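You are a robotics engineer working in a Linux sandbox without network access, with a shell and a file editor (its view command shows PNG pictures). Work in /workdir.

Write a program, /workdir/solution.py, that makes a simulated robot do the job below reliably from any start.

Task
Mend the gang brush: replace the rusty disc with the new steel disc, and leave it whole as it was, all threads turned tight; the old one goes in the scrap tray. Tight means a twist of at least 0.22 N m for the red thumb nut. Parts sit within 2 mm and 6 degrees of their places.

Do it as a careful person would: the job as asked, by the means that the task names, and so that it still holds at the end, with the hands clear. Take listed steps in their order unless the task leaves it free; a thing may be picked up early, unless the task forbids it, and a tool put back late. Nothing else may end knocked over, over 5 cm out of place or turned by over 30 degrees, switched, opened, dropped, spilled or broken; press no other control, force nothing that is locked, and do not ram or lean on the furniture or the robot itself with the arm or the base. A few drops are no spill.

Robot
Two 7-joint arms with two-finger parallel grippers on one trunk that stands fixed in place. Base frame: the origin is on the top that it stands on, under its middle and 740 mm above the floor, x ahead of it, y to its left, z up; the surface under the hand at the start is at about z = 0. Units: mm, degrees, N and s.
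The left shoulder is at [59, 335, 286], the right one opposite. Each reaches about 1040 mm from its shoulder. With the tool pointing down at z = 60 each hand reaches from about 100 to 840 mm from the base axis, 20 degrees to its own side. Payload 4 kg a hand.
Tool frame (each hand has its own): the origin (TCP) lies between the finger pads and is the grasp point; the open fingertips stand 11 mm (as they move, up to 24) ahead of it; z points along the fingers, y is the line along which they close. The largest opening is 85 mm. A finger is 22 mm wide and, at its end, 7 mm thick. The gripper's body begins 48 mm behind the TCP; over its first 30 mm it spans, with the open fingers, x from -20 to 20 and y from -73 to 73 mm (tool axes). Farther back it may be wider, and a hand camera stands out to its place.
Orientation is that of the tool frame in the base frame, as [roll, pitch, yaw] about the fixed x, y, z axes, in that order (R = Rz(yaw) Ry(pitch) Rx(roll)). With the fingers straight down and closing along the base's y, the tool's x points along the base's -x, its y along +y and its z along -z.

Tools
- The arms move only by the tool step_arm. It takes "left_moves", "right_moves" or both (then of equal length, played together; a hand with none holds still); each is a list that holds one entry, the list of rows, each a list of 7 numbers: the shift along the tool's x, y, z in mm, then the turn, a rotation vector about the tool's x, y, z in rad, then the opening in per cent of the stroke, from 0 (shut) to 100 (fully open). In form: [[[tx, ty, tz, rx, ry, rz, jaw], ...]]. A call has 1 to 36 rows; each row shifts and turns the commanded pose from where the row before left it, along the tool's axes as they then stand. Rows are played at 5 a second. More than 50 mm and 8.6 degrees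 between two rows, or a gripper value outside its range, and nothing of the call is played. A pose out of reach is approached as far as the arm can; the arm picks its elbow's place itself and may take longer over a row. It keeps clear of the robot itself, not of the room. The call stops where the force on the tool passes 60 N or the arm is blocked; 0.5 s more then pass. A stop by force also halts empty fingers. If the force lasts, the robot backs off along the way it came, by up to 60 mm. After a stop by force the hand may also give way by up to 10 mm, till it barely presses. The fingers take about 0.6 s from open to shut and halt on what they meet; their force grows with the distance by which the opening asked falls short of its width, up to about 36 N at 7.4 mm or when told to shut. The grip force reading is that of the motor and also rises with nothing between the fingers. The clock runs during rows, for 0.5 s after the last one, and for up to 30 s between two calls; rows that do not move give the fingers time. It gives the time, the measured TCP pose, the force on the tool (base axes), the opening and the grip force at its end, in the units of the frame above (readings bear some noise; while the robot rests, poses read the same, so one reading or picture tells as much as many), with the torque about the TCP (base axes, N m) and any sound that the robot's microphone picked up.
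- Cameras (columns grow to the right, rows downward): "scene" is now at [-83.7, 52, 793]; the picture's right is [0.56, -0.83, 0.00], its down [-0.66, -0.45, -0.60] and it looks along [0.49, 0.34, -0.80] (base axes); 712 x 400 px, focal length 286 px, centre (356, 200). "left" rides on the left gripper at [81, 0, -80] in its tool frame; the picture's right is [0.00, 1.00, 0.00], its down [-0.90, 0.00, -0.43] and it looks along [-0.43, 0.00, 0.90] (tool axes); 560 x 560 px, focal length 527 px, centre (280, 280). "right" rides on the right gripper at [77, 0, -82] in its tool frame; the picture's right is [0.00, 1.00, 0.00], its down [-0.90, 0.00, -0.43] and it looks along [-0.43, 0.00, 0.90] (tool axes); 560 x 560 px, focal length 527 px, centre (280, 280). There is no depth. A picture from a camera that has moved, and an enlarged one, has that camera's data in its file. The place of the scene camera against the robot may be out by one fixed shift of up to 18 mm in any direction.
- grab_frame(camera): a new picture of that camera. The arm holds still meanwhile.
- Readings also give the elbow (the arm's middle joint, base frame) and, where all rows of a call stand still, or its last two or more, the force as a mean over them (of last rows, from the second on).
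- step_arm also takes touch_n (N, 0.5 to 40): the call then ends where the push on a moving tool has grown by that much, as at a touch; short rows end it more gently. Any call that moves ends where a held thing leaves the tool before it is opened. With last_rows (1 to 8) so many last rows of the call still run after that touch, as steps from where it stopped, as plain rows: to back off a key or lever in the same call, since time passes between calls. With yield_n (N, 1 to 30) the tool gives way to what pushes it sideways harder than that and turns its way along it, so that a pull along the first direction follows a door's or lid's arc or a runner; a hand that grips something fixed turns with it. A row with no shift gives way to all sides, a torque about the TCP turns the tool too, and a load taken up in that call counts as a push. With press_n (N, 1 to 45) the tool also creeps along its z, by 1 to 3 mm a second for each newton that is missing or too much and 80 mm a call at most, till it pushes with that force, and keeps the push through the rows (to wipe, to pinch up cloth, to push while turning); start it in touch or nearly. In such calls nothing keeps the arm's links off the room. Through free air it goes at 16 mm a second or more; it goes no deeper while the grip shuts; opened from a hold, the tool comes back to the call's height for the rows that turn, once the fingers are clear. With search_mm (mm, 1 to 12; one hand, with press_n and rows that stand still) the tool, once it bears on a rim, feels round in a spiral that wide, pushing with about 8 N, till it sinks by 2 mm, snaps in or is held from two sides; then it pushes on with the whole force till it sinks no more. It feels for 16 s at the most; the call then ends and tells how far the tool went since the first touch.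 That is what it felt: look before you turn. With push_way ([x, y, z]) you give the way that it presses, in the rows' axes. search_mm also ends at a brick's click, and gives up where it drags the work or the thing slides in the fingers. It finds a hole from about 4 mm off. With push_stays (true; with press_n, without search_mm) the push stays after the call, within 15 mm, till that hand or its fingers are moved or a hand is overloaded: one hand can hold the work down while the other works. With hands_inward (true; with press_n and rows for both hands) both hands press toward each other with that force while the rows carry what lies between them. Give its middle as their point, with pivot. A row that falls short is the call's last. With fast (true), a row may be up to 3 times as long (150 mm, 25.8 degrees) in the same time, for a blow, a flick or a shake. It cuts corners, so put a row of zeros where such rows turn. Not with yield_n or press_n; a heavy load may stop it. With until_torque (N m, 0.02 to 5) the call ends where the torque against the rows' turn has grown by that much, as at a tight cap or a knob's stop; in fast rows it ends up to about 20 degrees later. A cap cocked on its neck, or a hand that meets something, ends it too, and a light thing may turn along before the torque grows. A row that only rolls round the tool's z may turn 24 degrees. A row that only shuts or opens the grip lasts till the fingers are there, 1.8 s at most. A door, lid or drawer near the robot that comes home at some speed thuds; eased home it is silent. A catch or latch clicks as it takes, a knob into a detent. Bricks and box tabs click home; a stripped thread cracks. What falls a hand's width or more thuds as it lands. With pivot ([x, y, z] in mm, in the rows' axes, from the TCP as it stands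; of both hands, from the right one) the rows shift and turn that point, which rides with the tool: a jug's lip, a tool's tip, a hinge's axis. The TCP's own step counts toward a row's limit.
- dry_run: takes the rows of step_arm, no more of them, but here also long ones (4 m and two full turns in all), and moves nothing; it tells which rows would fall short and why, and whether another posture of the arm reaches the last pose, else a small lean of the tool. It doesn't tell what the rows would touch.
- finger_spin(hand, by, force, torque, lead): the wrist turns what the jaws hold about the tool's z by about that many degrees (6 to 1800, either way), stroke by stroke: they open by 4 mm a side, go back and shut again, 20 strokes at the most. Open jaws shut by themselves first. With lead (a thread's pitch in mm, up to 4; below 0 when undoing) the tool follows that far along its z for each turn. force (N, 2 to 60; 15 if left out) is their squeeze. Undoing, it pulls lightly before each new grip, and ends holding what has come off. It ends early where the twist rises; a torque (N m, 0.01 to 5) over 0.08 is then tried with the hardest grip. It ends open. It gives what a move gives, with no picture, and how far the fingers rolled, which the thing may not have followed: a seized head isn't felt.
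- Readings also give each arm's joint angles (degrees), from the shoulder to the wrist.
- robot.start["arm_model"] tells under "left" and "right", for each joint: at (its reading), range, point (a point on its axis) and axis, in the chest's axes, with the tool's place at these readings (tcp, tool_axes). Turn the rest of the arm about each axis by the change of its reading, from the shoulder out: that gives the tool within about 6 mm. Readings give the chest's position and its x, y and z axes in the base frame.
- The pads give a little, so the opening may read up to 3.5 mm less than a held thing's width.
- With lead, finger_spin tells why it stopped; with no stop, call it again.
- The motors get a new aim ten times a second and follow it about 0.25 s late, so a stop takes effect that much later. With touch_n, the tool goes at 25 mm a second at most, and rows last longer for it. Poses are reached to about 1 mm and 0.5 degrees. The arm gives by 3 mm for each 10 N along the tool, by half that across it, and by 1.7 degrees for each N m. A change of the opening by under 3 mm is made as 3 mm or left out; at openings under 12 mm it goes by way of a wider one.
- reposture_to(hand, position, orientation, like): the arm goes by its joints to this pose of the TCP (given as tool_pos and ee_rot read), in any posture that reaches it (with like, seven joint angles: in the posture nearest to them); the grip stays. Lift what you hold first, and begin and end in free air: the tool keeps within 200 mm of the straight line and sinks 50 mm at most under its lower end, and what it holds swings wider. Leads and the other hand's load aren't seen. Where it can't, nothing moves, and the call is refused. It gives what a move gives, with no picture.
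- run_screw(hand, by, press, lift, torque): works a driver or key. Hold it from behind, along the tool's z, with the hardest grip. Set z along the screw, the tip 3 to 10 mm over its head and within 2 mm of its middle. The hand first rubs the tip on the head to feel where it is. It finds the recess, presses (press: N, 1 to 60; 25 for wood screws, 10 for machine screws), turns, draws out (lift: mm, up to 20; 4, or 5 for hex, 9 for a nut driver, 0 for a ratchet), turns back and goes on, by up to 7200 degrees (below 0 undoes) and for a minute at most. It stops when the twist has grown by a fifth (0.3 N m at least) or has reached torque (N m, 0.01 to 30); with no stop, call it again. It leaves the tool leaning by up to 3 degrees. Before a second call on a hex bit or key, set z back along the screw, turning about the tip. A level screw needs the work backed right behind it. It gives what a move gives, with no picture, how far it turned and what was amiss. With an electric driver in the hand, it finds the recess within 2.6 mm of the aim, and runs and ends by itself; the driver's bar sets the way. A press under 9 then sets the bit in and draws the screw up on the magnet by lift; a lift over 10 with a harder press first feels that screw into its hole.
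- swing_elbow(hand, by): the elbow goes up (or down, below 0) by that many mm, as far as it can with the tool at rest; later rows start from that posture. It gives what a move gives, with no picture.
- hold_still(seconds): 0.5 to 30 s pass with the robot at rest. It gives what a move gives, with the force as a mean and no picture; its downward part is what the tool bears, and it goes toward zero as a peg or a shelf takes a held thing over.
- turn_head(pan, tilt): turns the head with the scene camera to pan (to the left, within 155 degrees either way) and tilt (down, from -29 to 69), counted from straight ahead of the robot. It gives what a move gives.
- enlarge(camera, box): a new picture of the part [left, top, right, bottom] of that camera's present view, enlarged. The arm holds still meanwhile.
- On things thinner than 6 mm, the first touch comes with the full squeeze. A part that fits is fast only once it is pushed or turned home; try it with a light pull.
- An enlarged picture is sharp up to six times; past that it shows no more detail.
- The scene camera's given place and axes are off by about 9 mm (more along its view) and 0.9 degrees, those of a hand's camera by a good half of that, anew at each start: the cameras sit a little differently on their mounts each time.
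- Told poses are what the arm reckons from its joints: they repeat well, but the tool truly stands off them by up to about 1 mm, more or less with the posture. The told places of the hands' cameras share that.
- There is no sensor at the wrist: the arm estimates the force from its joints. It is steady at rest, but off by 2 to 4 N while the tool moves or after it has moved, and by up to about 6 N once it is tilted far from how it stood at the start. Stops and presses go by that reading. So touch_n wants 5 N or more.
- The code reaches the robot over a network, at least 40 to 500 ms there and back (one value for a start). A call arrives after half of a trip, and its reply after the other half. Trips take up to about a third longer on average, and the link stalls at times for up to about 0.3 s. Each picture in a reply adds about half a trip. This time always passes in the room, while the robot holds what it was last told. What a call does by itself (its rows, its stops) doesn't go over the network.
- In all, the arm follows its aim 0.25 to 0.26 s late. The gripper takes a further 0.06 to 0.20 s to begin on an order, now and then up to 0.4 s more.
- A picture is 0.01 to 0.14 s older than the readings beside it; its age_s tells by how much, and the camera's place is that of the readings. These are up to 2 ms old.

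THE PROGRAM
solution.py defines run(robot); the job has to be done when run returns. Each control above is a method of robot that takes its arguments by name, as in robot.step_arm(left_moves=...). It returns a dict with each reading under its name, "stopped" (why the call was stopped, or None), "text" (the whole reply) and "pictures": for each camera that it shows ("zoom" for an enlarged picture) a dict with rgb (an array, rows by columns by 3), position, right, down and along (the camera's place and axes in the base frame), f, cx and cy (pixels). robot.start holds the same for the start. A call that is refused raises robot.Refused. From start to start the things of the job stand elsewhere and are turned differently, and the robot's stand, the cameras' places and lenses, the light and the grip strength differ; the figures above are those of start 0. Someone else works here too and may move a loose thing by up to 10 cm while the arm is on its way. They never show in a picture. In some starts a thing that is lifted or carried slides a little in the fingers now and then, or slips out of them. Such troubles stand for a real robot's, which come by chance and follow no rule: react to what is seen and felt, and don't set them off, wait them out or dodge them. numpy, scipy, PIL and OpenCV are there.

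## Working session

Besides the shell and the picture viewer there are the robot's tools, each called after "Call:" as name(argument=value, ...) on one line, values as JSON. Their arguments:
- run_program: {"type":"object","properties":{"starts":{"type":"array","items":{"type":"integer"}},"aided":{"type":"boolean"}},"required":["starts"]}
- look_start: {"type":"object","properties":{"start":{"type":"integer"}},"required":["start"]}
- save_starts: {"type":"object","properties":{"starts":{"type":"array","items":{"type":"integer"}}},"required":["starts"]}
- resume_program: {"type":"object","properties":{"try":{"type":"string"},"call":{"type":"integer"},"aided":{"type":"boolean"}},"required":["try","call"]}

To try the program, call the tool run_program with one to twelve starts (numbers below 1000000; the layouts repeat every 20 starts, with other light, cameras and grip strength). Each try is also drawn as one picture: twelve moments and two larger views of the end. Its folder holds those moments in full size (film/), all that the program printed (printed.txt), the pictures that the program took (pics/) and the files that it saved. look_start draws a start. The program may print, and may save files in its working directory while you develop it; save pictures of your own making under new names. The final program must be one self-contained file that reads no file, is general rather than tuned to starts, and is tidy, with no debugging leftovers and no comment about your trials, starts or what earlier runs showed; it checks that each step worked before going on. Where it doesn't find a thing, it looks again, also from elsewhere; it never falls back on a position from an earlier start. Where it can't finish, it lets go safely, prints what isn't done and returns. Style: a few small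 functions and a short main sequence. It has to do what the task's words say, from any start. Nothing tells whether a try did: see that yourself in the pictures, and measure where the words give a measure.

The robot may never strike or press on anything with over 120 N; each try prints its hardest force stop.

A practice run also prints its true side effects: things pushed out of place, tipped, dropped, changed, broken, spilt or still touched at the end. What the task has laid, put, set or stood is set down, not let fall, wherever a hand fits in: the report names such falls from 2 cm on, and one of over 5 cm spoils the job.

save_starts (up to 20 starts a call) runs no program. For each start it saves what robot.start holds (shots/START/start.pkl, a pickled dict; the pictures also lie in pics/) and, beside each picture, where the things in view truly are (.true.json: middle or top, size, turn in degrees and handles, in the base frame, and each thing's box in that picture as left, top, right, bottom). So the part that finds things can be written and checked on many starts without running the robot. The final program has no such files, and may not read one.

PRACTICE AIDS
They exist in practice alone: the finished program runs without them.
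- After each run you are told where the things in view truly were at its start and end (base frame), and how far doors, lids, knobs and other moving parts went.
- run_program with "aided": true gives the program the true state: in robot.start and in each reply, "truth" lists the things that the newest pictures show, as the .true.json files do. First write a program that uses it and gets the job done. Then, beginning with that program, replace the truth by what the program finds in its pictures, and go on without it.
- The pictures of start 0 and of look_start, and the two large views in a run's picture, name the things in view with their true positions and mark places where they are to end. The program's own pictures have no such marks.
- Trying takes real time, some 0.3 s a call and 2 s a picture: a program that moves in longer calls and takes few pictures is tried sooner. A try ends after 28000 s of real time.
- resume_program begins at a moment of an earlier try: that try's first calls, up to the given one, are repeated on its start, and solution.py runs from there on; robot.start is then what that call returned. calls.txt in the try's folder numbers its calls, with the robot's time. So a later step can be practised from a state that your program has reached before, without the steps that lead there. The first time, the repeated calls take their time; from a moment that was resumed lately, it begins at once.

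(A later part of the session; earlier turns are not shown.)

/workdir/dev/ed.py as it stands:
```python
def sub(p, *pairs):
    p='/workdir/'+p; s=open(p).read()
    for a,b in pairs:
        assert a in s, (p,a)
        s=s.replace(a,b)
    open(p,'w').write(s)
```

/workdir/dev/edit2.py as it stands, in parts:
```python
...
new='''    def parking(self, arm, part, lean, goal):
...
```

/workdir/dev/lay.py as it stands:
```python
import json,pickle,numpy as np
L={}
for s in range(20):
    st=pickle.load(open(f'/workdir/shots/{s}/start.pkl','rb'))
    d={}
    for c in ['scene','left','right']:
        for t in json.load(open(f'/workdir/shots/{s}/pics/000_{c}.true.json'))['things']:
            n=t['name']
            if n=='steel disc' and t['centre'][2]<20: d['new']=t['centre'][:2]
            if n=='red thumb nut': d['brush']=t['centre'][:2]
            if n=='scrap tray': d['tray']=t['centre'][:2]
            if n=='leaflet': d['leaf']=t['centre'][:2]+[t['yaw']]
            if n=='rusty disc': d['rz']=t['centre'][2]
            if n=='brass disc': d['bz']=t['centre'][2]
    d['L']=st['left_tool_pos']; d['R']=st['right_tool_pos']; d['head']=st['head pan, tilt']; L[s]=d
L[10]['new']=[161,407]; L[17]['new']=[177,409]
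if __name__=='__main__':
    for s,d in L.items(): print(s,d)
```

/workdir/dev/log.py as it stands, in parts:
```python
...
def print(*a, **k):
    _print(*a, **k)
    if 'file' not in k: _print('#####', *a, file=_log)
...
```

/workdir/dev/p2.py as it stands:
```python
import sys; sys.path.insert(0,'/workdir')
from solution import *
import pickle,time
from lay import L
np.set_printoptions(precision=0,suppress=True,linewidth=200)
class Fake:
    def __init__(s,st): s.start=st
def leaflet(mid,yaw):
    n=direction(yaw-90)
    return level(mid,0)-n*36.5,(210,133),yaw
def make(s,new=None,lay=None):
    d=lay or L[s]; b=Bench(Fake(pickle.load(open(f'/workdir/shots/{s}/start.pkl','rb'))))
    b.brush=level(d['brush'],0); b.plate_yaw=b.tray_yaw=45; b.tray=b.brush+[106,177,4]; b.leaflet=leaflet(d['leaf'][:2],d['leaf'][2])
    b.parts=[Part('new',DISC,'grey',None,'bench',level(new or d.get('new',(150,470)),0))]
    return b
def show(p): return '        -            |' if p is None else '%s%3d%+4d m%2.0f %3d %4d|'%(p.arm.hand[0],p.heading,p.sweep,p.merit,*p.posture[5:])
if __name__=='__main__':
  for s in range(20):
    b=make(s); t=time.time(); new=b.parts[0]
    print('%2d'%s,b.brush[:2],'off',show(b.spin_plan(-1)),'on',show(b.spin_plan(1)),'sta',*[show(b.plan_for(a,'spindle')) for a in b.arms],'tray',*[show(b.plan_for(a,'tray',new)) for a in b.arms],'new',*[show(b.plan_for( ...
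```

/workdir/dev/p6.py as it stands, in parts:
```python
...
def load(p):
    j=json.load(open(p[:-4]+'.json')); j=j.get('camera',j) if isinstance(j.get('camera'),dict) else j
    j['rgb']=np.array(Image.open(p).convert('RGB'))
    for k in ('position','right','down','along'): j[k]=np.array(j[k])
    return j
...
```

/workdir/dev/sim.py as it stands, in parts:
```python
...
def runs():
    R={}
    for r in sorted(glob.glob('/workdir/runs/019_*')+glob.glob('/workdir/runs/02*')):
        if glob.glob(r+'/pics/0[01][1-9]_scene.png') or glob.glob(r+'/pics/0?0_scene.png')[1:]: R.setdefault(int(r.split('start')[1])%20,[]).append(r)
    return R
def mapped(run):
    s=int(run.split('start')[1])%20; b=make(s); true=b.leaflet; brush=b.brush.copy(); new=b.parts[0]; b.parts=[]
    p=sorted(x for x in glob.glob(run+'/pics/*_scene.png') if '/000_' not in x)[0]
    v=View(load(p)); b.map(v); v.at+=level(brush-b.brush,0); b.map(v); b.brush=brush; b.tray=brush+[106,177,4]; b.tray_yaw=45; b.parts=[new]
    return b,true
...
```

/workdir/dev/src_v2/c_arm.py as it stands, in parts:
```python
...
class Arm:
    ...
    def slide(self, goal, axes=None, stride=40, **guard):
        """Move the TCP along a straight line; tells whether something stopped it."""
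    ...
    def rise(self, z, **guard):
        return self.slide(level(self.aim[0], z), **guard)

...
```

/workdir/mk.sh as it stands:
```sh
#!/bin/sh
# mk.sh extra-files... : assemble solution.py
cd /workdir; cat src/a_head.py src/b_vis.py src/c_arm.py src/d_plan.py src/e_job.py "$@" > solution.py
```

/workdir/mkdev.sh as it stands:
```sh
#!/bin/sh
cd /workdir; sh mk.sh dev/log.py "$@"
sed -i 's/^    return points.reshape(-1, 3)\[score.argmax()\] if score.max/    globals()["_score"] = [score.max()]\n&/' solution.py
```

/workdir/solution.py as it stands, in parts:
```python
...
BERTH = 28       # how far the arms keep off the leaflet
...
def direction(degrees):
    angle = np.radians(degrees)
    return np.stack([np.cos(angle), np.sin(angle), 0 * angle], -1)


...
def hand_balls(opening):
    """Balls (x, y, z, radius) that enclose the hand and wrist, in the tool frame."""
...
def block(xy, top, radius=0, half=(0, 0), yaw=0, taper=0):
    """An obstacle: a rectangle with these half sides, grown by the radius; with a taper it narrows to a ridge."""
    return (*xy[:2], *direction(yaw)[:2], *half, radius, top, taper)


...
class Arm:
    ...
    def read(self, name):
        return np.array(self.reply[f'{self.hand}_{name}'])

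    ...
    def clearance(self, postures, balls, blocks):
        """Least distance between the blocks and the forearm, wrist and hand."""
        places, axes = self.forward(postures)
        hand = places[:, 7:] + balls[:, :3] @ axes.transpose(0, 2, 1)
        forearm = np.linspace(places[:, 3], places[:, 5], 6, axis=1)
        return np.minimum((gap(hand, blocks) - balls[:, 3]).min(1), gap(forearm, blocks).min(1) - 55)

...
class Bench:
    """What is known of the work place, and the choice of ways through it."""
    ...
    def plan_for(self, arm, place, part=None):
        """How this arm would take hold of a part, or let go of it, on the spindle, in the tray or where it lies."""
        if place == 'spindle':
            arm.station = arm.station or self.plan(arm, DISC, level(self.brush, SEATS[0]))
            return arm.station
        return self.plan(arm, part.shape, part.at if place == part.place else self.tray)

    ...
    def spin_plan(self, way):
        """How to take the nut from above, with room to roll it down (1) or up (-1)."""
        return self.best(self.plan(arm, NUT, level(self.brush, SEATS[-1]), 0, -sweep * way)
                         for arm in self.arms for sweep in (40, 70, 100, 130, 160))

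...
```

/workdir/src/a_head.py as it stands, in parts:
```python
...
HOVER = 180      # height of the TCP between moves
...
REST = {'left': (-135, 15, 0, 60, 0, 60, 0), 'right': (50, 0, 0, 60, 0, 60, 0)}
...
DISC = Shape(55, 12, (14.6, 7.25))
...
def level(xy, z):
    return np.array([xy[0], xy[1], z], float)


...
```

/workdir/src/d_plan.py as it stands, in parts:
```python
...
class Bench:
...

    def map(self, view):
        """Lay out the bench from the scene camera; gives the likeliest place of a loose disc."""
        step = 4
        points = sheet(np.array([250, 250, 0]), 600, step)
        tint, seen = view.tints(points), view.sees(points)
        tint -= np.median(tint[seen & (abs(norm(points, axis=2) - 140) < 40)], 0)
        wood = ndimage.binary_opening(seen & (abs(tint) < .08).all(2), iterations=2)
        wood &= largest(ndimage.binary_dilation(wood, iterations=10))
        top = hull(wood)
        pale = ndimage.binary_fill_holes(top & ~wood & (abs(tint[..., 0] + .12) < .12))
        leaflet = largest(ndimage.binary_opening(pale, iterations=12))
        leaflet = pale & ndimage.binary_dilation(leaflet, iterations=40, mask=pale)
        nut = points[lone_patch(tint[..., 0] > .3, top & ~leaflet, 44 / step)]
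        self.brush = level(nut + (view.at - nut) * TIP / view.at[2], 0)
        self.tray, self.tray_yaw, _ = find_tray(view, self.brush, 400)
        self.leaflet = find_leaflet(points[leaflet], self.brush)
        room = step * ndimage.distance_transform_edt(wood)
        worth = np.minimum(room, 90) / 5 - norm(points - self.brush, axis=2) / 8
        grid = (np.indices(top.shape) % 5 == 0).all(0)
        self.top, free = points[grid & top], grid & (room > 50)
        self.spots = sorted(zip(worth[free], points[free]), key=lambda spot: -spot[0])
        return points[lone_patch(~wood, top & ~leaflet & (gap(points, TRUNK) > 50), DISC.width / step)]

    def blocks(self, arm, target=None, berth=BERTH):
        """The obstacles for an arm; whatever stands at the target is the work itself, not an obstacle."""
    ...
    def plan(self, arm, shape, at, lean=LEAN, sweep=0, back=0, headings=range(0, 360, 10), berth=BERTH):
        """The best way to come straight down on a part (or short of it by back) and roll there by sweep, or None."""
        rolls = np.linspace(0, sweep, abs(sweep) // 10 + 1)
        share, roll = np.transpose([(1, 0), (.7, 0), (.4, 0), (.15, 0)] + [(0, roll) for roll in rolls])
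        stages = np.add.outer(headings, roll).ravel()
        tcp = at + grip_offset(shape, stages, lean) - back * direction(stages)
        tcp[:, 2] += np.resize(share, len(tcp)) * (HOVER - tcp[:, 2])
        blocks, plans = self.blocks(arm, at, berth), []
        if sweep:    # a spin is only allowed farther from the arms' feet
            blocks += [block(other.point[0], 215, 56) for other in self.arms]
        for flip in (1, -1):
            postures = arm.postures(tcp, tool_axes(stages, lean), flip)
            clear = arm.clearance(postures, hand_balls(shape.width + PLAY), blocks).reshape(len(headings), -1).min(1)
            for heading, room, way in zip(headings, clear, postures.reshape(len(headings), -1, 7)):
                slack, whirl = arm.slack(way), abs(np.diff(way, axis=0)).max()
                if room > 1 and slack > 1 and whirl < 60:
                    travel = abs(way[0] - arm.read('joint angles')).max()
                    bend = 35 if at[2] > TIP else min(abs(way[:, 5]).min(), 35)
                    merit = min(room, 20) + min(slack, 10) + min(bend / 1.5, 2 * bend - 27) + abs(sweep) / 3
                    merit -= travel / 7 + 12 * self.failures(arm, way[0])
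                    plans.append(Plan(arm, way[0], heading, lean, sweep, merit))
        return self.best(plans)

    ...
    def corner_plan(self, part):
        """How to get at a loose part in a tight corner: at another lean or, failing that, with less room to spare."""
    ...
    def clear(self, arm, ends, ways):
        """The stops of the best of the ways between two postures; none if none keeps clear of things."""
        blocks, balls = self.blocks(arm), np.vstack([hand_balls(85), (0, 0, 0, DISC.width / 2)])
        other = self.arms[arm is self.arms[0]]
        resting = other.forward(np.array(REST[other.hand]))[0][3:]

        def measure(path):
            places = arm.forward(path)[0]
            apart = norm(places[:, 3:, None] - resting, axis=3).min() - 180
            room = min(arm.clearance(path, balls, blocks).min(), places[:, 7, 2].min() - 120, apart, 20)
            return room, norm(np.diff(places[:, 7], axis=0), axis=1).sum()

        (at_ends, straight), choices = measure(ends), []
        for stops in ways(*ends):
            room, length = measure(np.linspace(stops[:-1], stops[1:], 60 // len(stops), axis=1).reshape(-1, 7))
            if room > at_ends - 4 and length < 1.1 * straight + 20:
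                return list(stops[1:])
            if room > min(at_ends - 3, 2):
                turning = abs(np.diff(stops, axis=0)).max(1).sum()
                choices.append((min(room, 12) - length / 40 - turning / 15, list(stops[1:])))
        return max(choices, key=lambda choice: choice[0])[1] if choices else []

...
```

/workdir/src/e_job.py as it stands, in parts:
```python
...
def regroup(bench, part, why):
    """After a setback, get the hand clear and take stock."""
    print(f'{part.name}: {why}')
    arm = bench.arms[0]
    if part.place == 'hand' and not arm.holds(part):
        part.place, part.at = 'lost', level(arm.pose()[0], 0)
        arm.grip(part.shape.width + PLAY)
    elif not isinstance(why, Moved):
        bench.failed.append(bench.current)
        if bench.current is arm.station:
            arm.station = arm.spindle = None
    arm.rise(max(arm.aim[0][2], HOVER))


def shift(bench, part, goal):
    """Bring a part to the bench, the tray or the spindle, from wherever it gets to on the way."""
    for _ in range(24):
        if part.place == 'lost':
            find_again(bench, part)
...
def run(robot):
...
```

```bash
cd /workdir/dev && cat > ref6.py <<'EOF'
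from p2 import *
import solution
ref,ok=pickle.load(open('ref4.pkl','rb'))
b=make(9); a=b.arms[0]; c=b.arms[1].point[0]
base=Bench.blocks
for off,h,r in ((0,0,47),(-15,25,47),(-15,30,50),(-10,35,47),(0,40,47),(-20,30,52)):
    B=[block(c+off*direction(45),340,r,(h,0),45)]
    cl=lambda D:np.array([a.clearance(x[1][None],hand_balls(x[2]),B)[0] for x in D])
    print(off,h,r,'ref',cl(ref).round())
    Bench.blocks=lambda s,arm,t=None,berth=BERTH: base(s,arm,t,berth)+(B if arm.hand=='right' else [])
    for s in (5,15,9,11,0):
        bb=make(s); new=bb.parts[0]
        print('   %2d'%s,bb.brush[:2],'off',show(bb.spin_plan(-1)),'on',show(bb.spin_plan(1)),'sta',*[show(bb.plan_for(x,'spindle')) for x in bb.arms],'tray',*[show(bb.plan_for(x,'tray',new)) for x in bb.arms])
EOF
python ref6.py
```

```text
0 0 47 ref [ 6. 11. 20. 19. 19. 15. 15. 15. 19. 20. 19. 21. 15. 19.  8.  5. 12. 10.  5. 14. 17.  4.  4. 10.  7.]
    5 [113. 212.] off r150+100 m60  65   65| on r250-100 m64  65  165| sta r190  +0 m49  92  129| l170  +0 m28 -70  -11| tray r140  +0 m34  71   90| l140  +0 m16 -71   15|
   15 [148. 247.] off r280+100 m28  70 -161| on r 20-100 m43  70  -61| sta r180  +0 m48  91  122| l 80  +0 m29 -69   11| tray r130  +0 m33  67   81| l140  +0 m26  72 -159|
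    9 [184. 283.] off r320+160 m57  77 -118| on r120-160 m80  77   41| sta r170  +0 m48  89  114| l100  +0 m30 -69   12| tray r120  +0 m29  64   69| l140  +0 m30  73 -155|
   11 [219. 318.] off r340+160 m74  85  -96| on r140-160 m97  85   63| sta r160  +0 m48  87  106| l130  +0 m37  73 -168| tray r100  +0 m25  50   48| l140  +0 m36  75 -150|
    0 [255. 354.] off l 20+160 m81  46  -12| on l 90-160 m90  46  -82| sta r 50  +0 m26 -27  107| l270  +0 m30 -66  -21| tray r 80  +0 m13  49   15| l160  +0 m33  86 -153|
-15 25 47 ref [  1. -28. -16. -19. -19. -24. -23. -24. -19. -16. -19. -15. -24. -19. -15.  -2.  -9. -14.  -2.   8.  -7. -27. -29. -18. -23.]
    5 [113. 212.] off r190 +40 m46  65  105| on r 70-130 m60  65  -14| sta r190  +0 m49  92  129| l170  +0 m28 -70  -11| tray r140  +0 m34  71   90| l140  +0 m16 -71   15|
   15 [148. 247.] off r280+100 m28  70 -161| on r 20-100 m43  70  -61| sta r180  +0 m48  91  122| l 80  +0 m29 -69   11| tray r130  +0 m33  67   81| l140  +0 m26  72 -159|
    9 [184. 283.] off r310+160 m55  77 -128| on r110-160 m78  77   31| sta r170  +0 m48  89  114| l100  +0 m30 -69   12| tray r120  +0 m29  64   69| l140  +0 m30  73 -155|
   11 [219. 318.] off r340+160 m73  85  -96| on r140-160 m96  85   63| sta r160  +0 m48  87  106| l130  +0 m37  73 -168| tray r100  +0 m25  50   48| l140  +0 m36  75 -150|
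    0 [255. 354.] off l 20+160 m81  46  -12| on l 90-160 m90  46  -82| sta r 50  +0 m26 -27  107| l270  +0 m30 -66  -21| tray r 80  +0 m13  49   15| l160  +0 m33  86 -153|
-15 30 50 ref [ -6. -36. -23. -27. -27. -31. -31. -31. -27. -24. -27. -23. -32. -26. -19.  -5. -14. -19.  -5.   2. -12. -33. -35. -25. -27.]
    5 [113. 212.] off r190 +40 m43  65  105| on r 70-100 m47  65  -14| sta r190  +0 m49  92  129| l170  +0 m28 -70  -11| tray r140  +0 m34  71   90| l140  +0 m16 -71   15|
   15 [148. 247.] off r340 +40 m17  70 -101| on r 20 -40 m23  70  -61| sta r180  +0 m48  91  122| l 80  +0 m29 -69   11| tray r130  +0 m33  67   81| l140  +0 m26  72 -159|
    9 [184. 283.] off r300+160 m54  77 -138| on r100-160 m77  77   21| sta r170  +0 m48  89  114| l100  +0 m30 -69   12| tray r120  +0 m29  64   69| l140  +0 m30  73 -155|
   11 [219. 318.] off r330+160 m72  85 -106| on r130-160 m95  85   53| sta r160  +0 m48  87  106| l130  +0 m37  73 -168| tray r100  +0 m25  50   48| l140  +0 m36  75 -150|
    0 [255. 354.] off l 20+160 m81  46  -12| on l 90-160 m90  46  -82| sta r 50  +0 m26 -27  107| l270  +0 m30 -66  -21| tray r 80  +0 m13  49   15| l160  +0 m33  86 -153|
-10 35 47 ref [-11. -33. -20. -24. -24. -28. -28. -28. -24. -21. -24. -20. -29. -23. -16.  -2. -11. -16.  -2.   0.  -9. -30. -32. -22. -24.]
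    5 [113. 212.] off r190 +40 m46  65  105| on r 70-130 m60  65  -14| sta r190  +0 m49  92  129| l170  +0 m28 -70  -11| tray r140  +0 m34  71   90| l140  +0 m16 -71   15|
   15 [148. 247.] off r280+100 m28  70 -161| on r 20-100 m43  70  -61| sta r180  +0 m48  91  122| l 80  +0 m29 -69   11| tray r130  +0 m33  67   81| l140  +0 m26  72 -159|
    9 [184. 283.] off r290+160 m53  77 -148| on r 90-160 m76  77   11| sta r170  +0 m48  89  114| l100  +0 m30 -69   12| tray r120  +0 m29  64   69| l140  +0 m30  73 -155|
   11 [219. 318.] off r320+160 m71  85 -116| on r120-160 m94  85   43| sta r160  +0 m48  87  106| l130  +0 m37  73 -168| tray r100  +0 m25  50   48| l140  +0 m36  75 -150|
    0 [255. 354.] off l 20+160 m81  46  -12| on l 90-160 m90  46  -82| sta r 50  +0 m26 -27  107| l270  +0 m30 -66  -21| tray r 80  +0 m13  49   15| l160  +0 m33  86 -153|
0 40 47 ref [-21. -28. -16. -19. -19. -24. -23. -24. -19. -16. -19. -15. -24. -19. -15.  -2.  -9. -14.  -2.  -6.  -7. -27. -29. -18. -23.]
    5 [113. 212.] off r190 +40 m46  65  105| on r 70-130 m60  65  -14| sta r190  +0 m49  92  129| l170  +0 m28 -70  -11| tray r140  +0 m34  71   90| l140  +0 m16 -71   15|
   15 [148. 247.] off r280+100 m28  70 -161| on r 20-100 m43  70  -61| sta r180  +0 m48  91  122| l 80  +0 m29 -69   11| tray r130  +0 m33  67   81| l140  +0 m26  72 -159|
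    9 [184. 283.] off r280+160 m50  77 -158| on r 80-160 m72  77    1| sta r170  +0 m48  89  114| l100  +0 m30 -69   12| tray r120  +0 m29  64   69| l140  +0 m30  73 -155|
   11 [219. 318.] off r300+160 m68  85 -136| on r100-160 m91  85   23| sta r160  +0 m48  87  106| l130  +0 m37  73 -168| tray r100  +0 m25  50   48| l140  +0 m36  75 -150|
    0 [255. 354.] off l 20+160 m81  46  -12| on l 90-160 m90  46  -82| sta r 50  +0 m26 -27  107| l270  +0 m30 -66  -21| tray r 80  +0 m13  49   15| l160  +0 m33  86 -153|
-20 30 52 ref [ -4. -42. -30. -33. -34. -38. -38. -38. -34. -31. -34. -30. -38. -33. -23.  -7. -19. -22.  -7.   3. -16. -37. -40. -31. -30.]
    5 [113. 212.] off r340 +40 m17  65 -104| on r 20 -40 m23  65  -64| sta r190  +0 m49  92  129| l170  +0 m28 -70  -11| tray r140  +0 m34  71   90| l140  +0 m16 -71   15|
   15 [148. 247.] off r340 +40 m17  70 -101| on r 20 -40 m22  70  -61| sta r180  +0 m48  91  122| l 80  +0 m29 -69   11| tray r130  +0 m33  67   81| l140  +0 m26  72 -159|
    9 [184. 283.] off r300+160 m54  77 -138| on r100-160 m77  77   21| sta r170  +0 m48  89  114| l100  +0 m30 -69   12| tray r120  +0 m29  64   69| l140  +0 m30  73 -155|
   11 [219. 318.] off r330+160 m72  85 -106| on r130-160 m95  85   53| sta r160  +0 m48  87  106| l130  +0 m37  73 -168| tray r100  +0 m25  50   48| l140  +0 m36  75 -150|
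    0 [255. 354.] off l 20+160 m81  46  -12| on l 90-160 m90  46  -82| sta r 50  +0 m26 -27  107| l270  +0 m30 -66  -21| tray r 80  +0 m13  49   15| l160  +0 m33  86 -153|
```

```bash
cd /workdir/dev && cp -r ../src src_v3 && python - <<'EOF'
from ed import sub
sub('src/d_plan.py',("""            blocks += [block(other.point[0], 215, 56) for other in self.arms]
""","""            blocks += [block(other.point[0], 215, 56) for other in self.arms]
        elif arm.hand == 'right':    # the resting left shoulder sticks out to both sides
            blocks.append(block(self.other(arm).point[0], 340, 47, (berth + 12, 0), REST['left'][0]))
"""),
("""        other = self.arms[arm is self.arms[0]]
""","""        other = self.other(arm)
"""),
("""    def map(self, view):
""","""    def other(self, arm):
        return self.arms[arm is self.arms[0]]

    def map(self, view):
"""))
sub('src/e_job.py',("""            arm.station = arm.spindle = None
    arm.rise(max(arm.aim[0][2], HOVER))
""","""            arm.station = arm.spindle = None
    away = level(arm.aim[0] - bench.other(arm).point[0], 0)
    for _ in range(2):
        with suppress(Setback):
            return arm.rise(max(arm.aim[0][2], HOVER))
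        with suppress(Setback):    # get out from under the other arm's shoulder
            arm.slide(arm.aim[0] + 30 * away / norm(away), stride=5, touch_n=9)
"""))
EOF
cd .. && sh mk.sh && cd dev && python p2.py && timeout 550 python sim3.py
```

```text
 0 [255. 354.] off l 20+160 m81  46  -12| on l 90-160 m90  46  -82| sta r 50  +0 m26 -27  107| l270  +0 m30 -66  -21| tray r 80  +0 m13  49   15| l160  +0 m33  86 -153| new         -            | l270  +0 m14 -68  -13| 1.32
 1 [184. 283.] off r320+160 m58  77 -118| on r120-160 m81  77   41| sta r170  +0 m48  89  114| l100  +0 m31 -69   12| tray r120  +0 m29  64   69| l140  +0 m27  73 -155| new r180  +0 m47  82  131| l180  +0 m28 -70  -17| 0.89
 2 [325. 424.] off l 20+160 m86  47    0| on l120-160 m99  47 -100| sta r120  +0 m45  64   75| l110  +0 m46  66 -149| tray         -            | l140  +0 m32  82 -137| new r140  +0 m45  68   89| l140  +0 m29 -68   14| 0.89
 3 [325. 424.] off l 20+160 m87  47    0| on l110-160 m100  47  -90| sta r110  +0 m44  51   70| l110  +0 m47  66 -149| tray         -            | l140  +0 m33  82 -137| new         -            | l180  +0 m45  85 -160| 0.87
 4 [184. 283.] off r320+160 m58  77 -118| on r120-160 m80  77   41| sta r170  +0 m48  89  114| l100  +0 m31 -69   12| tray r120  +0 m29  64   69| l140  +0 m32  73 -155| new r170  +0 m33  77  126| l 80  +0 m27 -74   11| 0.89
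 5 [113. 212.] off r150+100 m60  65   65| on r250-100 m64  65  165| sta r190  +0 m49  92  129| l170  +0 m28 -70  -11| tray r140  +0 m34  71   90| l140  +0 m16 -71   15| new r120  +0 m10  24  116| l 10  +0 m30 -70   14| 0.89
 6 [184. 283.] off r320+160 m57  77 -118| on r120-160 m80  77   41| sta r170  +0 m48  89  114| l220  +0 m28 -69  -12| tray r120  +0 m29  64   69| l140  +0 m30  73 -155| new r 90  +0 m-21  -5  -44|         -            | 1.06
 7 [184. 283.] off r320+160 m58  77 -118| on r120-160 m81  77   41| sta r170  +0 m48  89  114| l100  +0 m30 -69   12| tray r120  +0 m30  64   69| l140  +0 m31  73 -155| new         -            | l 10  +0 m24 -70    7| 0.94
 8 [184. 283.] off r320+160 m58  77 -118| on r120-160 m81  77   41| sta r170  +0 m48  89  114| l100  +0 m30 -69   12| tray r120  +0 m30  64   69| l140  +0 m33  73 -155| new r210  +0 m49  90  151| l200  +0 m32 -62  -31| 0.90
 9 [184. 283.] off r320+160 m57  77 -118| on r120-160 m80  77   41| sta r170  +0 m48  89  114| l100  +0 m30 -69   12| tray r120  +0 m29  64   69| l140  +0 m30  73 -155| new r190  +0 m47  86  132| l180  +0 m23 -67  -17| 0.92
10 [255. 354.] off l 20+160 m81  46  -12| on l 90-160 m90  46  -82| sta r140  +0 m47  71   95| l130  +0 m41  73 -163| tray r 80  +0 m13  49   15| l140  +0 m33  77 -146| new         -            | l280  +0 m25 -69  -12| 0.93
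11 [219. 318.] off r340+160 m74  85  -96| on r140-160 m97  85   63| sta r160  +0 m48  87  106| l130  +0 m37  73 -168| tray r100  +0 m25  50   48| l140  +0 m36  75 -150| new r200  +0 m49  92  140| l190  +0 m31 -66  -21| 0.93
12 [396. 495.] off l 30+160 m86  51   -3| on l190-160 m101  51 -163| sta r 90  +0 m40  51   37| l130  +0 m48  76 -144| tray         -            | l140  +0 m33  91 -126| new r150  +0 m48  79   97| l140  +0 m30 -71   12| 0.95
13 [255. 354.] off l 20+160 m80  46  -13| on l100-160 m91  46  -93| sta r110  +0 m44  39   82| l110  +0 m41  68 -159| tray r 80  +0 m13  49   15| l140  +0 m35  77 -146| new         -            | l180  +0 m29  79 -166| 0.97
14 [184. 283.] off r320+160 m57  77 -118| on r120-160 m80  77   41| sta r170  +0 m46  89  114| l220  +0 m29 -69  -12| tray r110  +0 m28  51   63| l140  +0 m32  73 -155| new         -            |         -            | 0.97
15 [148. 247.] off r280+100 m28  70 -161| on r 20-100 m43  70  -61| sta r180  +0 m48  91  122| l 80  +0 m29 -69   11| tray r130  +0 m33  67   81| l140  +0 m26  72 -159| new r180  +0 m48  72  130| l160  +0 m30 -68  -19| 1.00
16 [255. 354.] off l 20+160 m79  46  -12| on l110-160 m92  46 -102| sta r140  +0 m47  71   95| l120  +0 m41  71 -161| tray r 80  +0 m13  49   15| l140  +0 m33  77 -146| new r140  +0 m43  48  111| l150  +0 m22 -69   -8| 1.11
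17 [255. 354.] off l 20+160 m80  46  -12| on l120-160 m93  46 -112| sta r150  +0 m30  84   97| l270  +0 m31 -66  -21| tray r 80  +0 m13  49   15| l140  +0 m35  77 -146| new         -            | l270  +0 m29 -70  -12| 1.07
18 [325. 424.] off l 20+160 m87  47    0| on l130-160 m101  47 -110| sta r110  +0 m45  51   70| l110  +0 m48  66 -149| tray         -            | l110  +0 m30  62 -128| new r130  +0 m47  56   89| l130  +0 m31 -69   15| 1.29
19 [184. 283.] off r320+160 m58  77 -118| on r120-160 m81  77   41| sta r170  +0 m48  89  114| l220  +0 m29 -69  -12| tray r110  +0 m28  51   63| l140  +0 m31  73 -155| new r180  +0 m32  81  127| l180  +0 m 9 -67  -15| 1.03
027/100    l 0°/248/4 l 0°/180/2 l 0°/183/3 l 0°/190/5 l 0°/180/3 | l 0°/179/1 l 0°/180/1 l 0°/180/3 l 0°/190/5 l 0°/182/3 l 0°/180/2 r26°/295/3 37s  210,-70 150,230 90,190 10,190 50,130
027/101    r 0°/181/1 r 0°/179/1 r 0°/180/2 r 0°/179/2 r 0°/179/2 | r 0°/180/2 r 0°/179/2 r 0°/179/2 r 0°/179/2 r 0°/180/2 r 0°/179/1 r 8°/209/1 25s  250,170 70,210 -10,210 10,130 -50,150
027/102    l 0°/183/1 l 0°/180/1 l 0°/180/1 l 0°/180/2 l 1°/180/1 | l 0°/180/1 l15°/180/1 l 1°/180/1 l 0°/180/2 l 0°/180/1 l 0°/180/1 l 0°/180/1 18s  470,410 410,310 310,530 350,250 510,470
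027/103    l 0°/182/2 l 0°/180/2 l18°/285/3 l 0°/181/2 l 0°/180/2 | l 0°/180/1 l 0°/180/1 l 0°/180/2 l 0°/181/2 l23°/227/3 l 0°/180/2 l 1°/180/1 29s  530,510 270,290 230,350 570,570 330,310
027/104    r 0°/180/1 r 0°/179/1 r 0°/179/1 r 0°/180/2 r 1°/179/1 | r 0°/181/2 r 1°/184/1 r 1°/179/1 r 0°/180/2 r 0°/179/1 r 0°/179/1 r 0°/182/1 14s  270,190 30,190 310,270 210,110 70,130
027/105    r 0°/180/1 r 0°/179/2 r 0°/181/2 r 0°/179/1 r 1°/183/2 | r 0°/181/2 r 0°/181/1 r 1°/183/2 r 0°/179/1 r 0°/181/2 r 0°/179/2 r 3°/191/1 20s  270,210 110,90 170,130 -70,150 210,170
026/26     r 0°/180/2 r 0°/179/2 r 1°/179/2 r 0°/199/3 r 0°/179/2 | r 0°/179/2 REPARK     r 0°/179/2 r 0°/199/3 r 0°/210/2 r 0°/179/2 r 0°/179/1 41s  50,170 -30,150 -90,130 -50,230 30,110
025/7      r 0°/180/1 r 0°/180/1 r 0°/179/2 r 1°/179/1 r 0°/180/3 | r 0°/180/2 l 0°/180/4 l 0°/180/1 l 0°/183/3 l 0°/180/2 l 0°/180/2 l 0°/180/1 25s  350,270 90,170 170,150 10,150 250,210
025/8      r 0°/180/1 r 0°/179/1 r 0°/179/1 r 1°/179/1 r 0°/181/2 | r 0°/181/2 r 0°/179/2 r 0°/181/2 r 1°/179/1 r 0°/179/1 r 0°/179/1 r 1°/184/1 18s  290,190 70,190 210,170 150,150 -10,210
026/29     r 0°/179/2 r 1°/199/3 r 2°/200/3 r 0°/199/3 r 0°/179/2 | r 1°/179/2 r 0°/179/1 r 0°/199/3 r 0°/199/3 r 0°/179/2 r 0°/179/2 r 0°/179/2 30s  50,110 -30,150 -90,130 -50,230 10,210
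028/110    l 0°/187/1 l 0°/180/1 l 0°/180/1 l 0°/180/2 l 0°/180/2 | l 0°/180/2 l70°/238/3 l 0°/180/2 l 0°/180/2 l 0°/180/1 l 0°/180/1 l 0°/180/1 24s  430,370 370,310 330,250 270,210 470,410
028/111    r 0°/180/2 r 0°/180/1 r 0°/179/1 r 1°/197/3 r 0°/180/2 | r 0°/180/2 r 0°/181/2 r 0°/180/2 r 0°/179/2 r 0°/179/1 r 0°/179/1 r 9°/214/1 16s  250,210 130,230 50,210 -30,190 190,190
029/12     l 0°/180/1 l 0°/180/2 l 0°/181/1 l 0°/181/2 l 0°/180/1 | l 0°/180/2 l18°/213/3 l 0°/180/1 l 0°/181/2 l 0°/181/1 l 0°/180/2 l 0°/180/1 26s  370,610 350,310 310,570 550,530 330,370
028/113    l 0°/186/1 l 0°/179/2 l 0°/179/3 l 1°/179/1 l 0°/179/3 | l 1°/179/1 l 0°/179/2 l 0°/179/3 l 1°/179/1 l 0°/179/3 l 0°/179/2 l 0°/179/1 19s  410,410 170,230 150,150 470,470 90,190
026/34     r 0°/196/3 r 1°/199/3 r 2°/200/3 r 0°/230/3 r 0°/199/3 | r 1°/179/2 REPARK     r 1°/179/3 r 0°/199/3 r 0°/179/2 r 0°/179/2 r 0°/179/2 28s  50,130 -30,150 -90,130 -150,110 -90,190
028/115    r 0°/180/1 r 0°/179/2 r 0°/180/2 r 0°/179/1 r 0°/181/2 | r 0°/180/2 r 0°/179/1 r 0°/181/2 r 0°/179/1 r 0°/180/2 r 0°/179/2 r 4°/195/1 24s  270,190 150,110 -10,210 -70,150 210,170
026/16     l 0°/187/1 l 0°/180/1 l 1°/180/1 l 1°/180/1 l 0°/180/1 | l 0°/180/2 r 0°/181/2 r15°/242/1 r33°/294/3 r 0°/180/2 r20°/265/1 r24°/283/1 34s  430,370 370,310 450,430 510,390 310,270
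028/117    l 0°/187/1 l49°/508/3 l 0°/180/2 l81°/460/3 lNOWAY     | l 0°/180/2 l70°/245/3 l74°/445/3 l55°/264/3 l 0°/180/2 l49°/508/3 l 1°/180/1 40s  430,410 150,230 490,450 170,150 230,90
025/18     l 0°/180/1 l 0°/180/2 l 0°/180/2 l52°/393/3 l 0°/180/2 | l 0°/180/1 l13°/191/3 l 0°/180/2 l23°/229/3 l 0°/180/2 l 0°/180/2 l 0°/180/1 22s  310,550 270,290 250,210 170,230 330,310
026/39     r 0°/180/2 r 1°/199/3 r 2°/200/3 r 0°/199/3 r 0°/179/2 | r 1°/179/2 r 0°/179/1 r 0°/199/3 r 0°/199/3 r 0°/179/2 r 0°/179/2 r 0°/179/2 23s  50,110 -30,150 -90,130 -50,230 10,210
```

```bash
cd /workdir && ls runs | grep 038; grep -c . runs/038_start177/log.txt; grep '#####' runs/038_start177/log.txt; grep 'park\|thread_on>travel\|scrap' runs/038_start177/log.txt | grep repo | cut -c1-150 | head -70
```

```text
038_start170
038_start171
038_start172
038_start174
038_start175
038_start177
038_start178
038_start179
038_start180
038_start186
038_start191
701
##### The brush is mended.
203 532.6 (558) repo l park>set_down>travel [343.  379.8 179.8] F [-1.2 -3.3 -1.1] o 32.8 q [ -10    8    0  125    0   47 -140]
204 534.1 (559) repo l park>set_down>travel [430.2 408.9 180.2] F [-1.9 -1.7 -1.7] o 32.8 q [ -12   18    0  110    0   52 -128]
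226 573.5 (600) repo l unstack>park>set_down>travel [215.6 323.6 180.5] F [-1.6 -3.1 -0.3] o 54.3 q [-35  18   0 130 161 -69 -16]
227 575.2 (602) repo l unstack>park>set_down>travel [176.2 286.9 179.9] F [-1.5 -2.6  0.4] o 54.3 q [-15  17   1 132 166 -69 -11]
228 577.1 (604) repo l unstack>park>set_down>travel [135.3 250.4 179.5] F [-1.8 -2.6 -0.1] o 54.3 q [  9  16   0 134 167 -69 -10]
247 604.8 (636) repo l unstack>park>set_down>travel [370.7 409.8 179.8] F [-2.9 -2.   0.7] o 23.1 q [-45  26   2 116 143 -67 -34]
248 606.4 (637) repo l unstack>park>set_down>travel [486.2 457.3 179. ] F [-2.1 -2.1  0.3] o 23.1 q [-41  32   2 103 134 -64 -49]
267 633.8 (669) repo l unstack>park>set_down>travel [204.4 311.8 179.4] F [ 0.1 -1.9 -0.6] o 54.3 q [-31  18   1 131 161 -69 -14]
268 635.8 (671) repo l unstack>park>set_down>travel [154.4 263.4 179. ] F [-1.1 -3.2 -1.7] o 54.3 q [ -7  16   1 135 164 -68 -12]
269 638.0 (673) repo l unstack>park>set_down>travel [104.2 214.5 179.5] F [-1.2 -2.  -0.1] o 54.3 q [ 25  16   0 135 163 -68 -14]
270 640.3 (675) repo l unstack>park>set_down>travel [ 54.5 166.4 180.3] F [-0.5 -1.9 -0.2] o 54.3 q [ 56  20  -2 128 162 -70 -16]
291 672.7 (705) repo l unstack>park>set_down>travel [324.4 369.8 180.6] F [-2.1 -3.4  1.9] o 23.1 q [-39  26  -2 115 154 -72 -26]
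292 674.3 (707) repo l unstack>park>set_down>travel [393.1 377.6 179.9] F [-2.  -2.7  0.8] o 23.1 q [-29  34   2  99 155 -81 -27]
310 698.3 (728) repo l scrap>inspect_tray>look_at>travel [264.5 498.9 179.6] F [-0.4 -3.3 -2.2] o 54.9 q [-67  26   3 116 153 -73 -24]
311 699.9 (730) repo l scrap>inspect_tray>look_at>travel [274.7 636.3 179.9] F [-1.  -3.9 -0.6] o 54.9 q [-77  34   3  99 148 -78 -34]
313 701.7 (732) repo l scrap>set_down>travel [356.5 534.6 180.1] F [-1.7 -1.  -0.9] o 54.9 q [-65  27   0 113 140 -65 -40]
319 711.8 (741) repo l scrap>inspect_tray>look_at>travel [273.4 634.6 179.9] F [-2.9 -3.5  0.7] o 67.6 q [-78  34   3  99 148 -77 -34]
337 735.4 (760) repo l thread_on>travel [255.5 358.9 179.6] F [-1.7 -1.  -0.3] o 54.3 q [-48  19   1 130 153 -67 -22]
358 766.2 (790) repo l thread_on>travel [325.2 368.4 179.8] F [-1.  -3.4  0.6] o 24.1 q [-35  27   2 114 154 -74 -23]
359 767.8 (791) repo l thread_on>travel [255.  359.1 180. ] F [-0.7 -2.8  0. ] o 24.1 q [-48  18   2 130 152 -67 -20]
380 804.4 (822) repo l thread_on>travel [104.3 213.9 180.3] F [ 0.  -2.8 -0.2] o 54.3 q [ 26  16   0 135 163 -68 -14]
381 806.6 (824) repo l thread_on>travel [154.9 261.7 180.4] F [-2.6 -1.3  1.8] o 54.3 q [ -6  16   1 134 164 -68 -12]
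382 808.5 (825) repo l thread_on>travel [205.7 309.8 180.4] F [-2.1 -1.8  0.2] o 54.3 q [-31  18   2 131 161 -69 -14]
383 810.1 (827) repo l thread_on>travel [255.1 358.5 179.8] F [-1.9 -2.5  2. ] o 54.3 q [-48  19   2 130 153 -67 -21]
404 840.1 (854) repo l thread_on>travel [255.5 359.6 180.1] F [-3.5 -2.   0.6] o 23.1 q [-47  18   3 130 152 -67 -21]
424 869.5 (880) repo l thread_on>travel [176.6 286.9 180.3] F [-0.8 -2.7  0.1] o 54.3 q [-14  18   1 132 166 -70 -11]
425 871.4 (882) repo l thread_on>travel [216.  322.7 179.7] F [-0.3 -3.8 -0.6] o 54.3 q [-34  19   1 130 161 -69 -15]
426 873.0 (883) repo l thread_on>travel [255.7 359.5 179.7] F [-0.3 -1.6 -0.5] o 54.3 q [-48  19   2 129 153 -67 -21]
444 897.8 (906) repo l thread_on>travel [254.9 359.4 179.8] F [-1.4 -1.8  2.6] o 32.8 q [-48  19   2 130 153 -67 -21]
```

```bash
cd /workdir && ls runs/038_start177/ runs/038_start177/film | head -40; cat dev/sim.py | head -50
```

```text
runs/038_start177/:
calls.txt
film
film.png
log.txt
pics
printed.txt
solution.py

runs/038_start177/film:
00_0s.png
01_37s.png
02_82s.png
03_152s.png
04_222s.png
05_315s.png
06_470s.png
07_650s.png
08_846s.png
09_1045s.png
10_1226s.png
11_1390s.png
from p2 import *
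from tints import load
import glob,os
def runs():
    R={}
    for r in sorted(glob.glob('/workdir/runs/019_*')+glob.glob('/workdir/runs/02*')):
        if glob.glob(r+'/pics/0[01][1-9]_scene.png') or glob.glob(r+'/pics/0?0_scene.png')[1:]: R.setdefault(int(r.split('start')[1])%20,[]).append(r)
    return R
def mapped(run):
    s=int(run.split('start')[1])%20; b=make(s); true=b.leaflet; brush=b.brush.copy(); new=b.parts[0]; b.parts=[]
    p=sorted(x for x in glob.glob(run+'/pics/*_scene.png') if '/000_' not in x)[0]
    v=View(load(p)); b.map(v); v.at+=level(brush-b.brush,0); b.map(v); b.brush=brush; b.tray=brush+[106,177,4]; b.tray_yaw=45; b.parts=[new]
    return b,true
if __name__=='__main__':
  for s,rs in sorted(runs().items()):
    for run in rs:
        b,true=mapped(run); t=np.array(true[0]); e=np.array(b.leaflet[0]); u=t[2:4]*np.sign(t[2]); n=np.array([u[1],-u[0]])
        eu=e[2:4]*np.sign(e[2]); en=np.array([eu[1],-eu[0]])
        c=[(e[:2]+k*e[4]*eu-e[5]*en-t[:2]) for k in (-1,1)]
        print(s,run[14:].ljust(12),'front corners along',*['%5.0f'%(x@u) for x in c],'depth (true -96)',*['%5.0f'%(x@n) for x in c],'lean dir',np.array(b.leaflet[-1][:2])-e[:2], np.array(true[-1][:2])-t[:2])
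```

```bash
cd /workdir/dev && cat > p10.py <<'EOF'
from sim import *
from multiprocessing import Pool
def one(run):
    b,_=mapped(run); new=b.parts[0]
    for a in b.arms: a.reply=dict(a.reply,**{a.hand+'_joint angles':REST[a.hand]})
    def look(t,back): return ''.join(a.hand[0] if b.plan(a,DISC,level(t,HOVER-25),back=back) else '-' for a in b.arms)
    p=b.corner_plan(new)
    return ' '.join([run[14:].ljust(14),'brush',*[look(b.brush,k) for k in (0,10,20,100)],'tray',*[look(b.tray,k) for k in (130,100,160,70)],'new',str(new.at[:2]),*[look(new.at,k) for k in (100,30,0,60)],show(p),str(p and p.lean)])
if __name__=='__main__':
    R=[rs[-1] for s,rs in sorted(runs().items())]
    for r in Pool(2).imap(one,R): print(r,flush=True)
EOF
timeout 500 python p10.py
```

```text
027_start100   brush rl rl rl rl tray rl rl rl rl new [ 185.00  386.00] rl rl rl rl l300  +0 m28 -69   -8| 55
027_start101   brush rl rl rl rl tray rl rl rl rl new [ 138.00  165.00] rl rl rl rl r110  +0 m49  61   28| 0
027_start102   brush rl rl rl rl tray rl rl rl -l new [ 187.00  400.00] rl rl rl rl r140  +0 m39  68   89| 40
027_start103   brush rl rl rl rl tray rl rl rl -l new [ 291.00  542.00] rl rl rl rl l340  +0 m36 -63  -19| 55
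027_start104   brush rl rl rl rl tray rl rl rl rl new [ 147.00  184.00] rl rl rl rl r110  +0 m41  63   29| 0
027_start105   brush rl rl rl rl tray rl rl rl rl new [  14.00  186.00] rl rl rl rl r150  +0 m22  49   81| 20
026_start26    brush rl rl rl rl tray rl rl rl rl new [ 102.00  227.00] rl rl rl rl r 60  +0 m16  38  -43| 20
025_start7     brush rl rl rl rl tray rl rl rl rl new [   2.00  248.00] rl rl -l rl l130  +0 m15 -72   -6| 55
025_start8     brush rl rl rl rl tray rl rl rl rl new [ 111.00   64.00] rl rl rl rl r 70  +0 m37  52  -12| 0
026_start29    brush rl rl rl rl tray rl rl rl rl new [  91.00  175.00] rl rl rl rl r 70  +0 m45  61  -16| 0
028_start110   brush rl rl rl rl tray rl rl rl rl new [ 161.00  407.00] rl rl -l rl l300  +0 m31 -72   -8| 55
028_start111   brush rl rl rl rl tray rl rl rl rl new [ 117.00  142.00] rl rl rl rl r 60  +0 m49  58  -23| 0
029_start12    brush rl rl rl rl tray -l -l -l -l new [ 206.00  368.00] rl rl rl rl r120  +0 m46  63   54| 20
028_start113   brush rl rl rl rl tray rl rl rl rl new [ 236.00  475.00] rl rl rl rl l330  +0 m30 -66  -13| 55
026_start34    brush rl rl rl rl tray rl rl rl rl new [  95.00  208.00] rl rl rl rl r170  +0 m32  65  105| 20
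028_start115   brush rl rl rl rl tray rl rl rl rl new [  44.00  140.00] rl rl rl rl r 60  +0 m46  58  -31| 0
026_start16    brush rl rl rl rl tray rl rl rl rl new [  82.00  231.00] rl rl rl rl r100  +0 m37 -37  -12| 55
028_start117   brush rl rl rl rl tray rl rl rl rl new [ 177.00  409.00] rl rl rl rl l300  +0 m31 -72   -9| 55
025_start18    brush rl rl rl rl tray rl rl rl -l new [ 206.00  378.00] rl rl rl rl r120  +0 m46  65   53| 20
026_start39    brush rl rl rl rl tray rl rl rl rl new [  98.00  191.00] rl rl rl rl r  0  +0 m41  63  -85| 0
```

```bash
cd /workdir && sh mk.sh && awk 'length>120{print FILENAME": "FNR": "length}' solution.py; python - <<'EOF'
import ast,re,collections
src=open('/workdir/solution.py').read(); t=ast.parse(src)
names=collections.Counter(re.findall(r'[A-Za-z_]\w*',src))
for n in ast.walk(t):
    if isinstance(n,(ast.FunctionDef,ast.ClassDef)) and names[n.name]<2: print('unused def',n.name)
    if isinstance(n,ast.Assign):
        for x in ast.walk(n):
            if isinstance(x,ast.Name) and isinstance(x.ctx,ast.Store) and names[x.id]<2: print('unused',x.id)
            if isinstance(x,ast.Attribute) and isinstance(x.ctx,ast.Store) and names[x.attr]<2: print('unused attr',x.attr)
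    if isinstance(n,(ast.Import,ast.ImportFrom)):
        for a in n.names:
            if names[a.asname or a.name]<2: print('unused import',a.name)
for f in ast.walk(t):
    if isinstance(f,ast.FunctionDef):
        st={x.id for x in ast.walk(f) if isinstance(x,ast.Name) and isinstance(x.ctx,ast.Store)}|{a.arg for a in f.args.args}
        ld={x.id for x in ast.walk(f) if isinstance(x,ast.Name) and isinstance(x.ctx,ast.Load)}
        if st-ld-{'_','self'}: print(f.name,st-ld)
EOF
sh mkdev.sh
```

```text
(no output)
```

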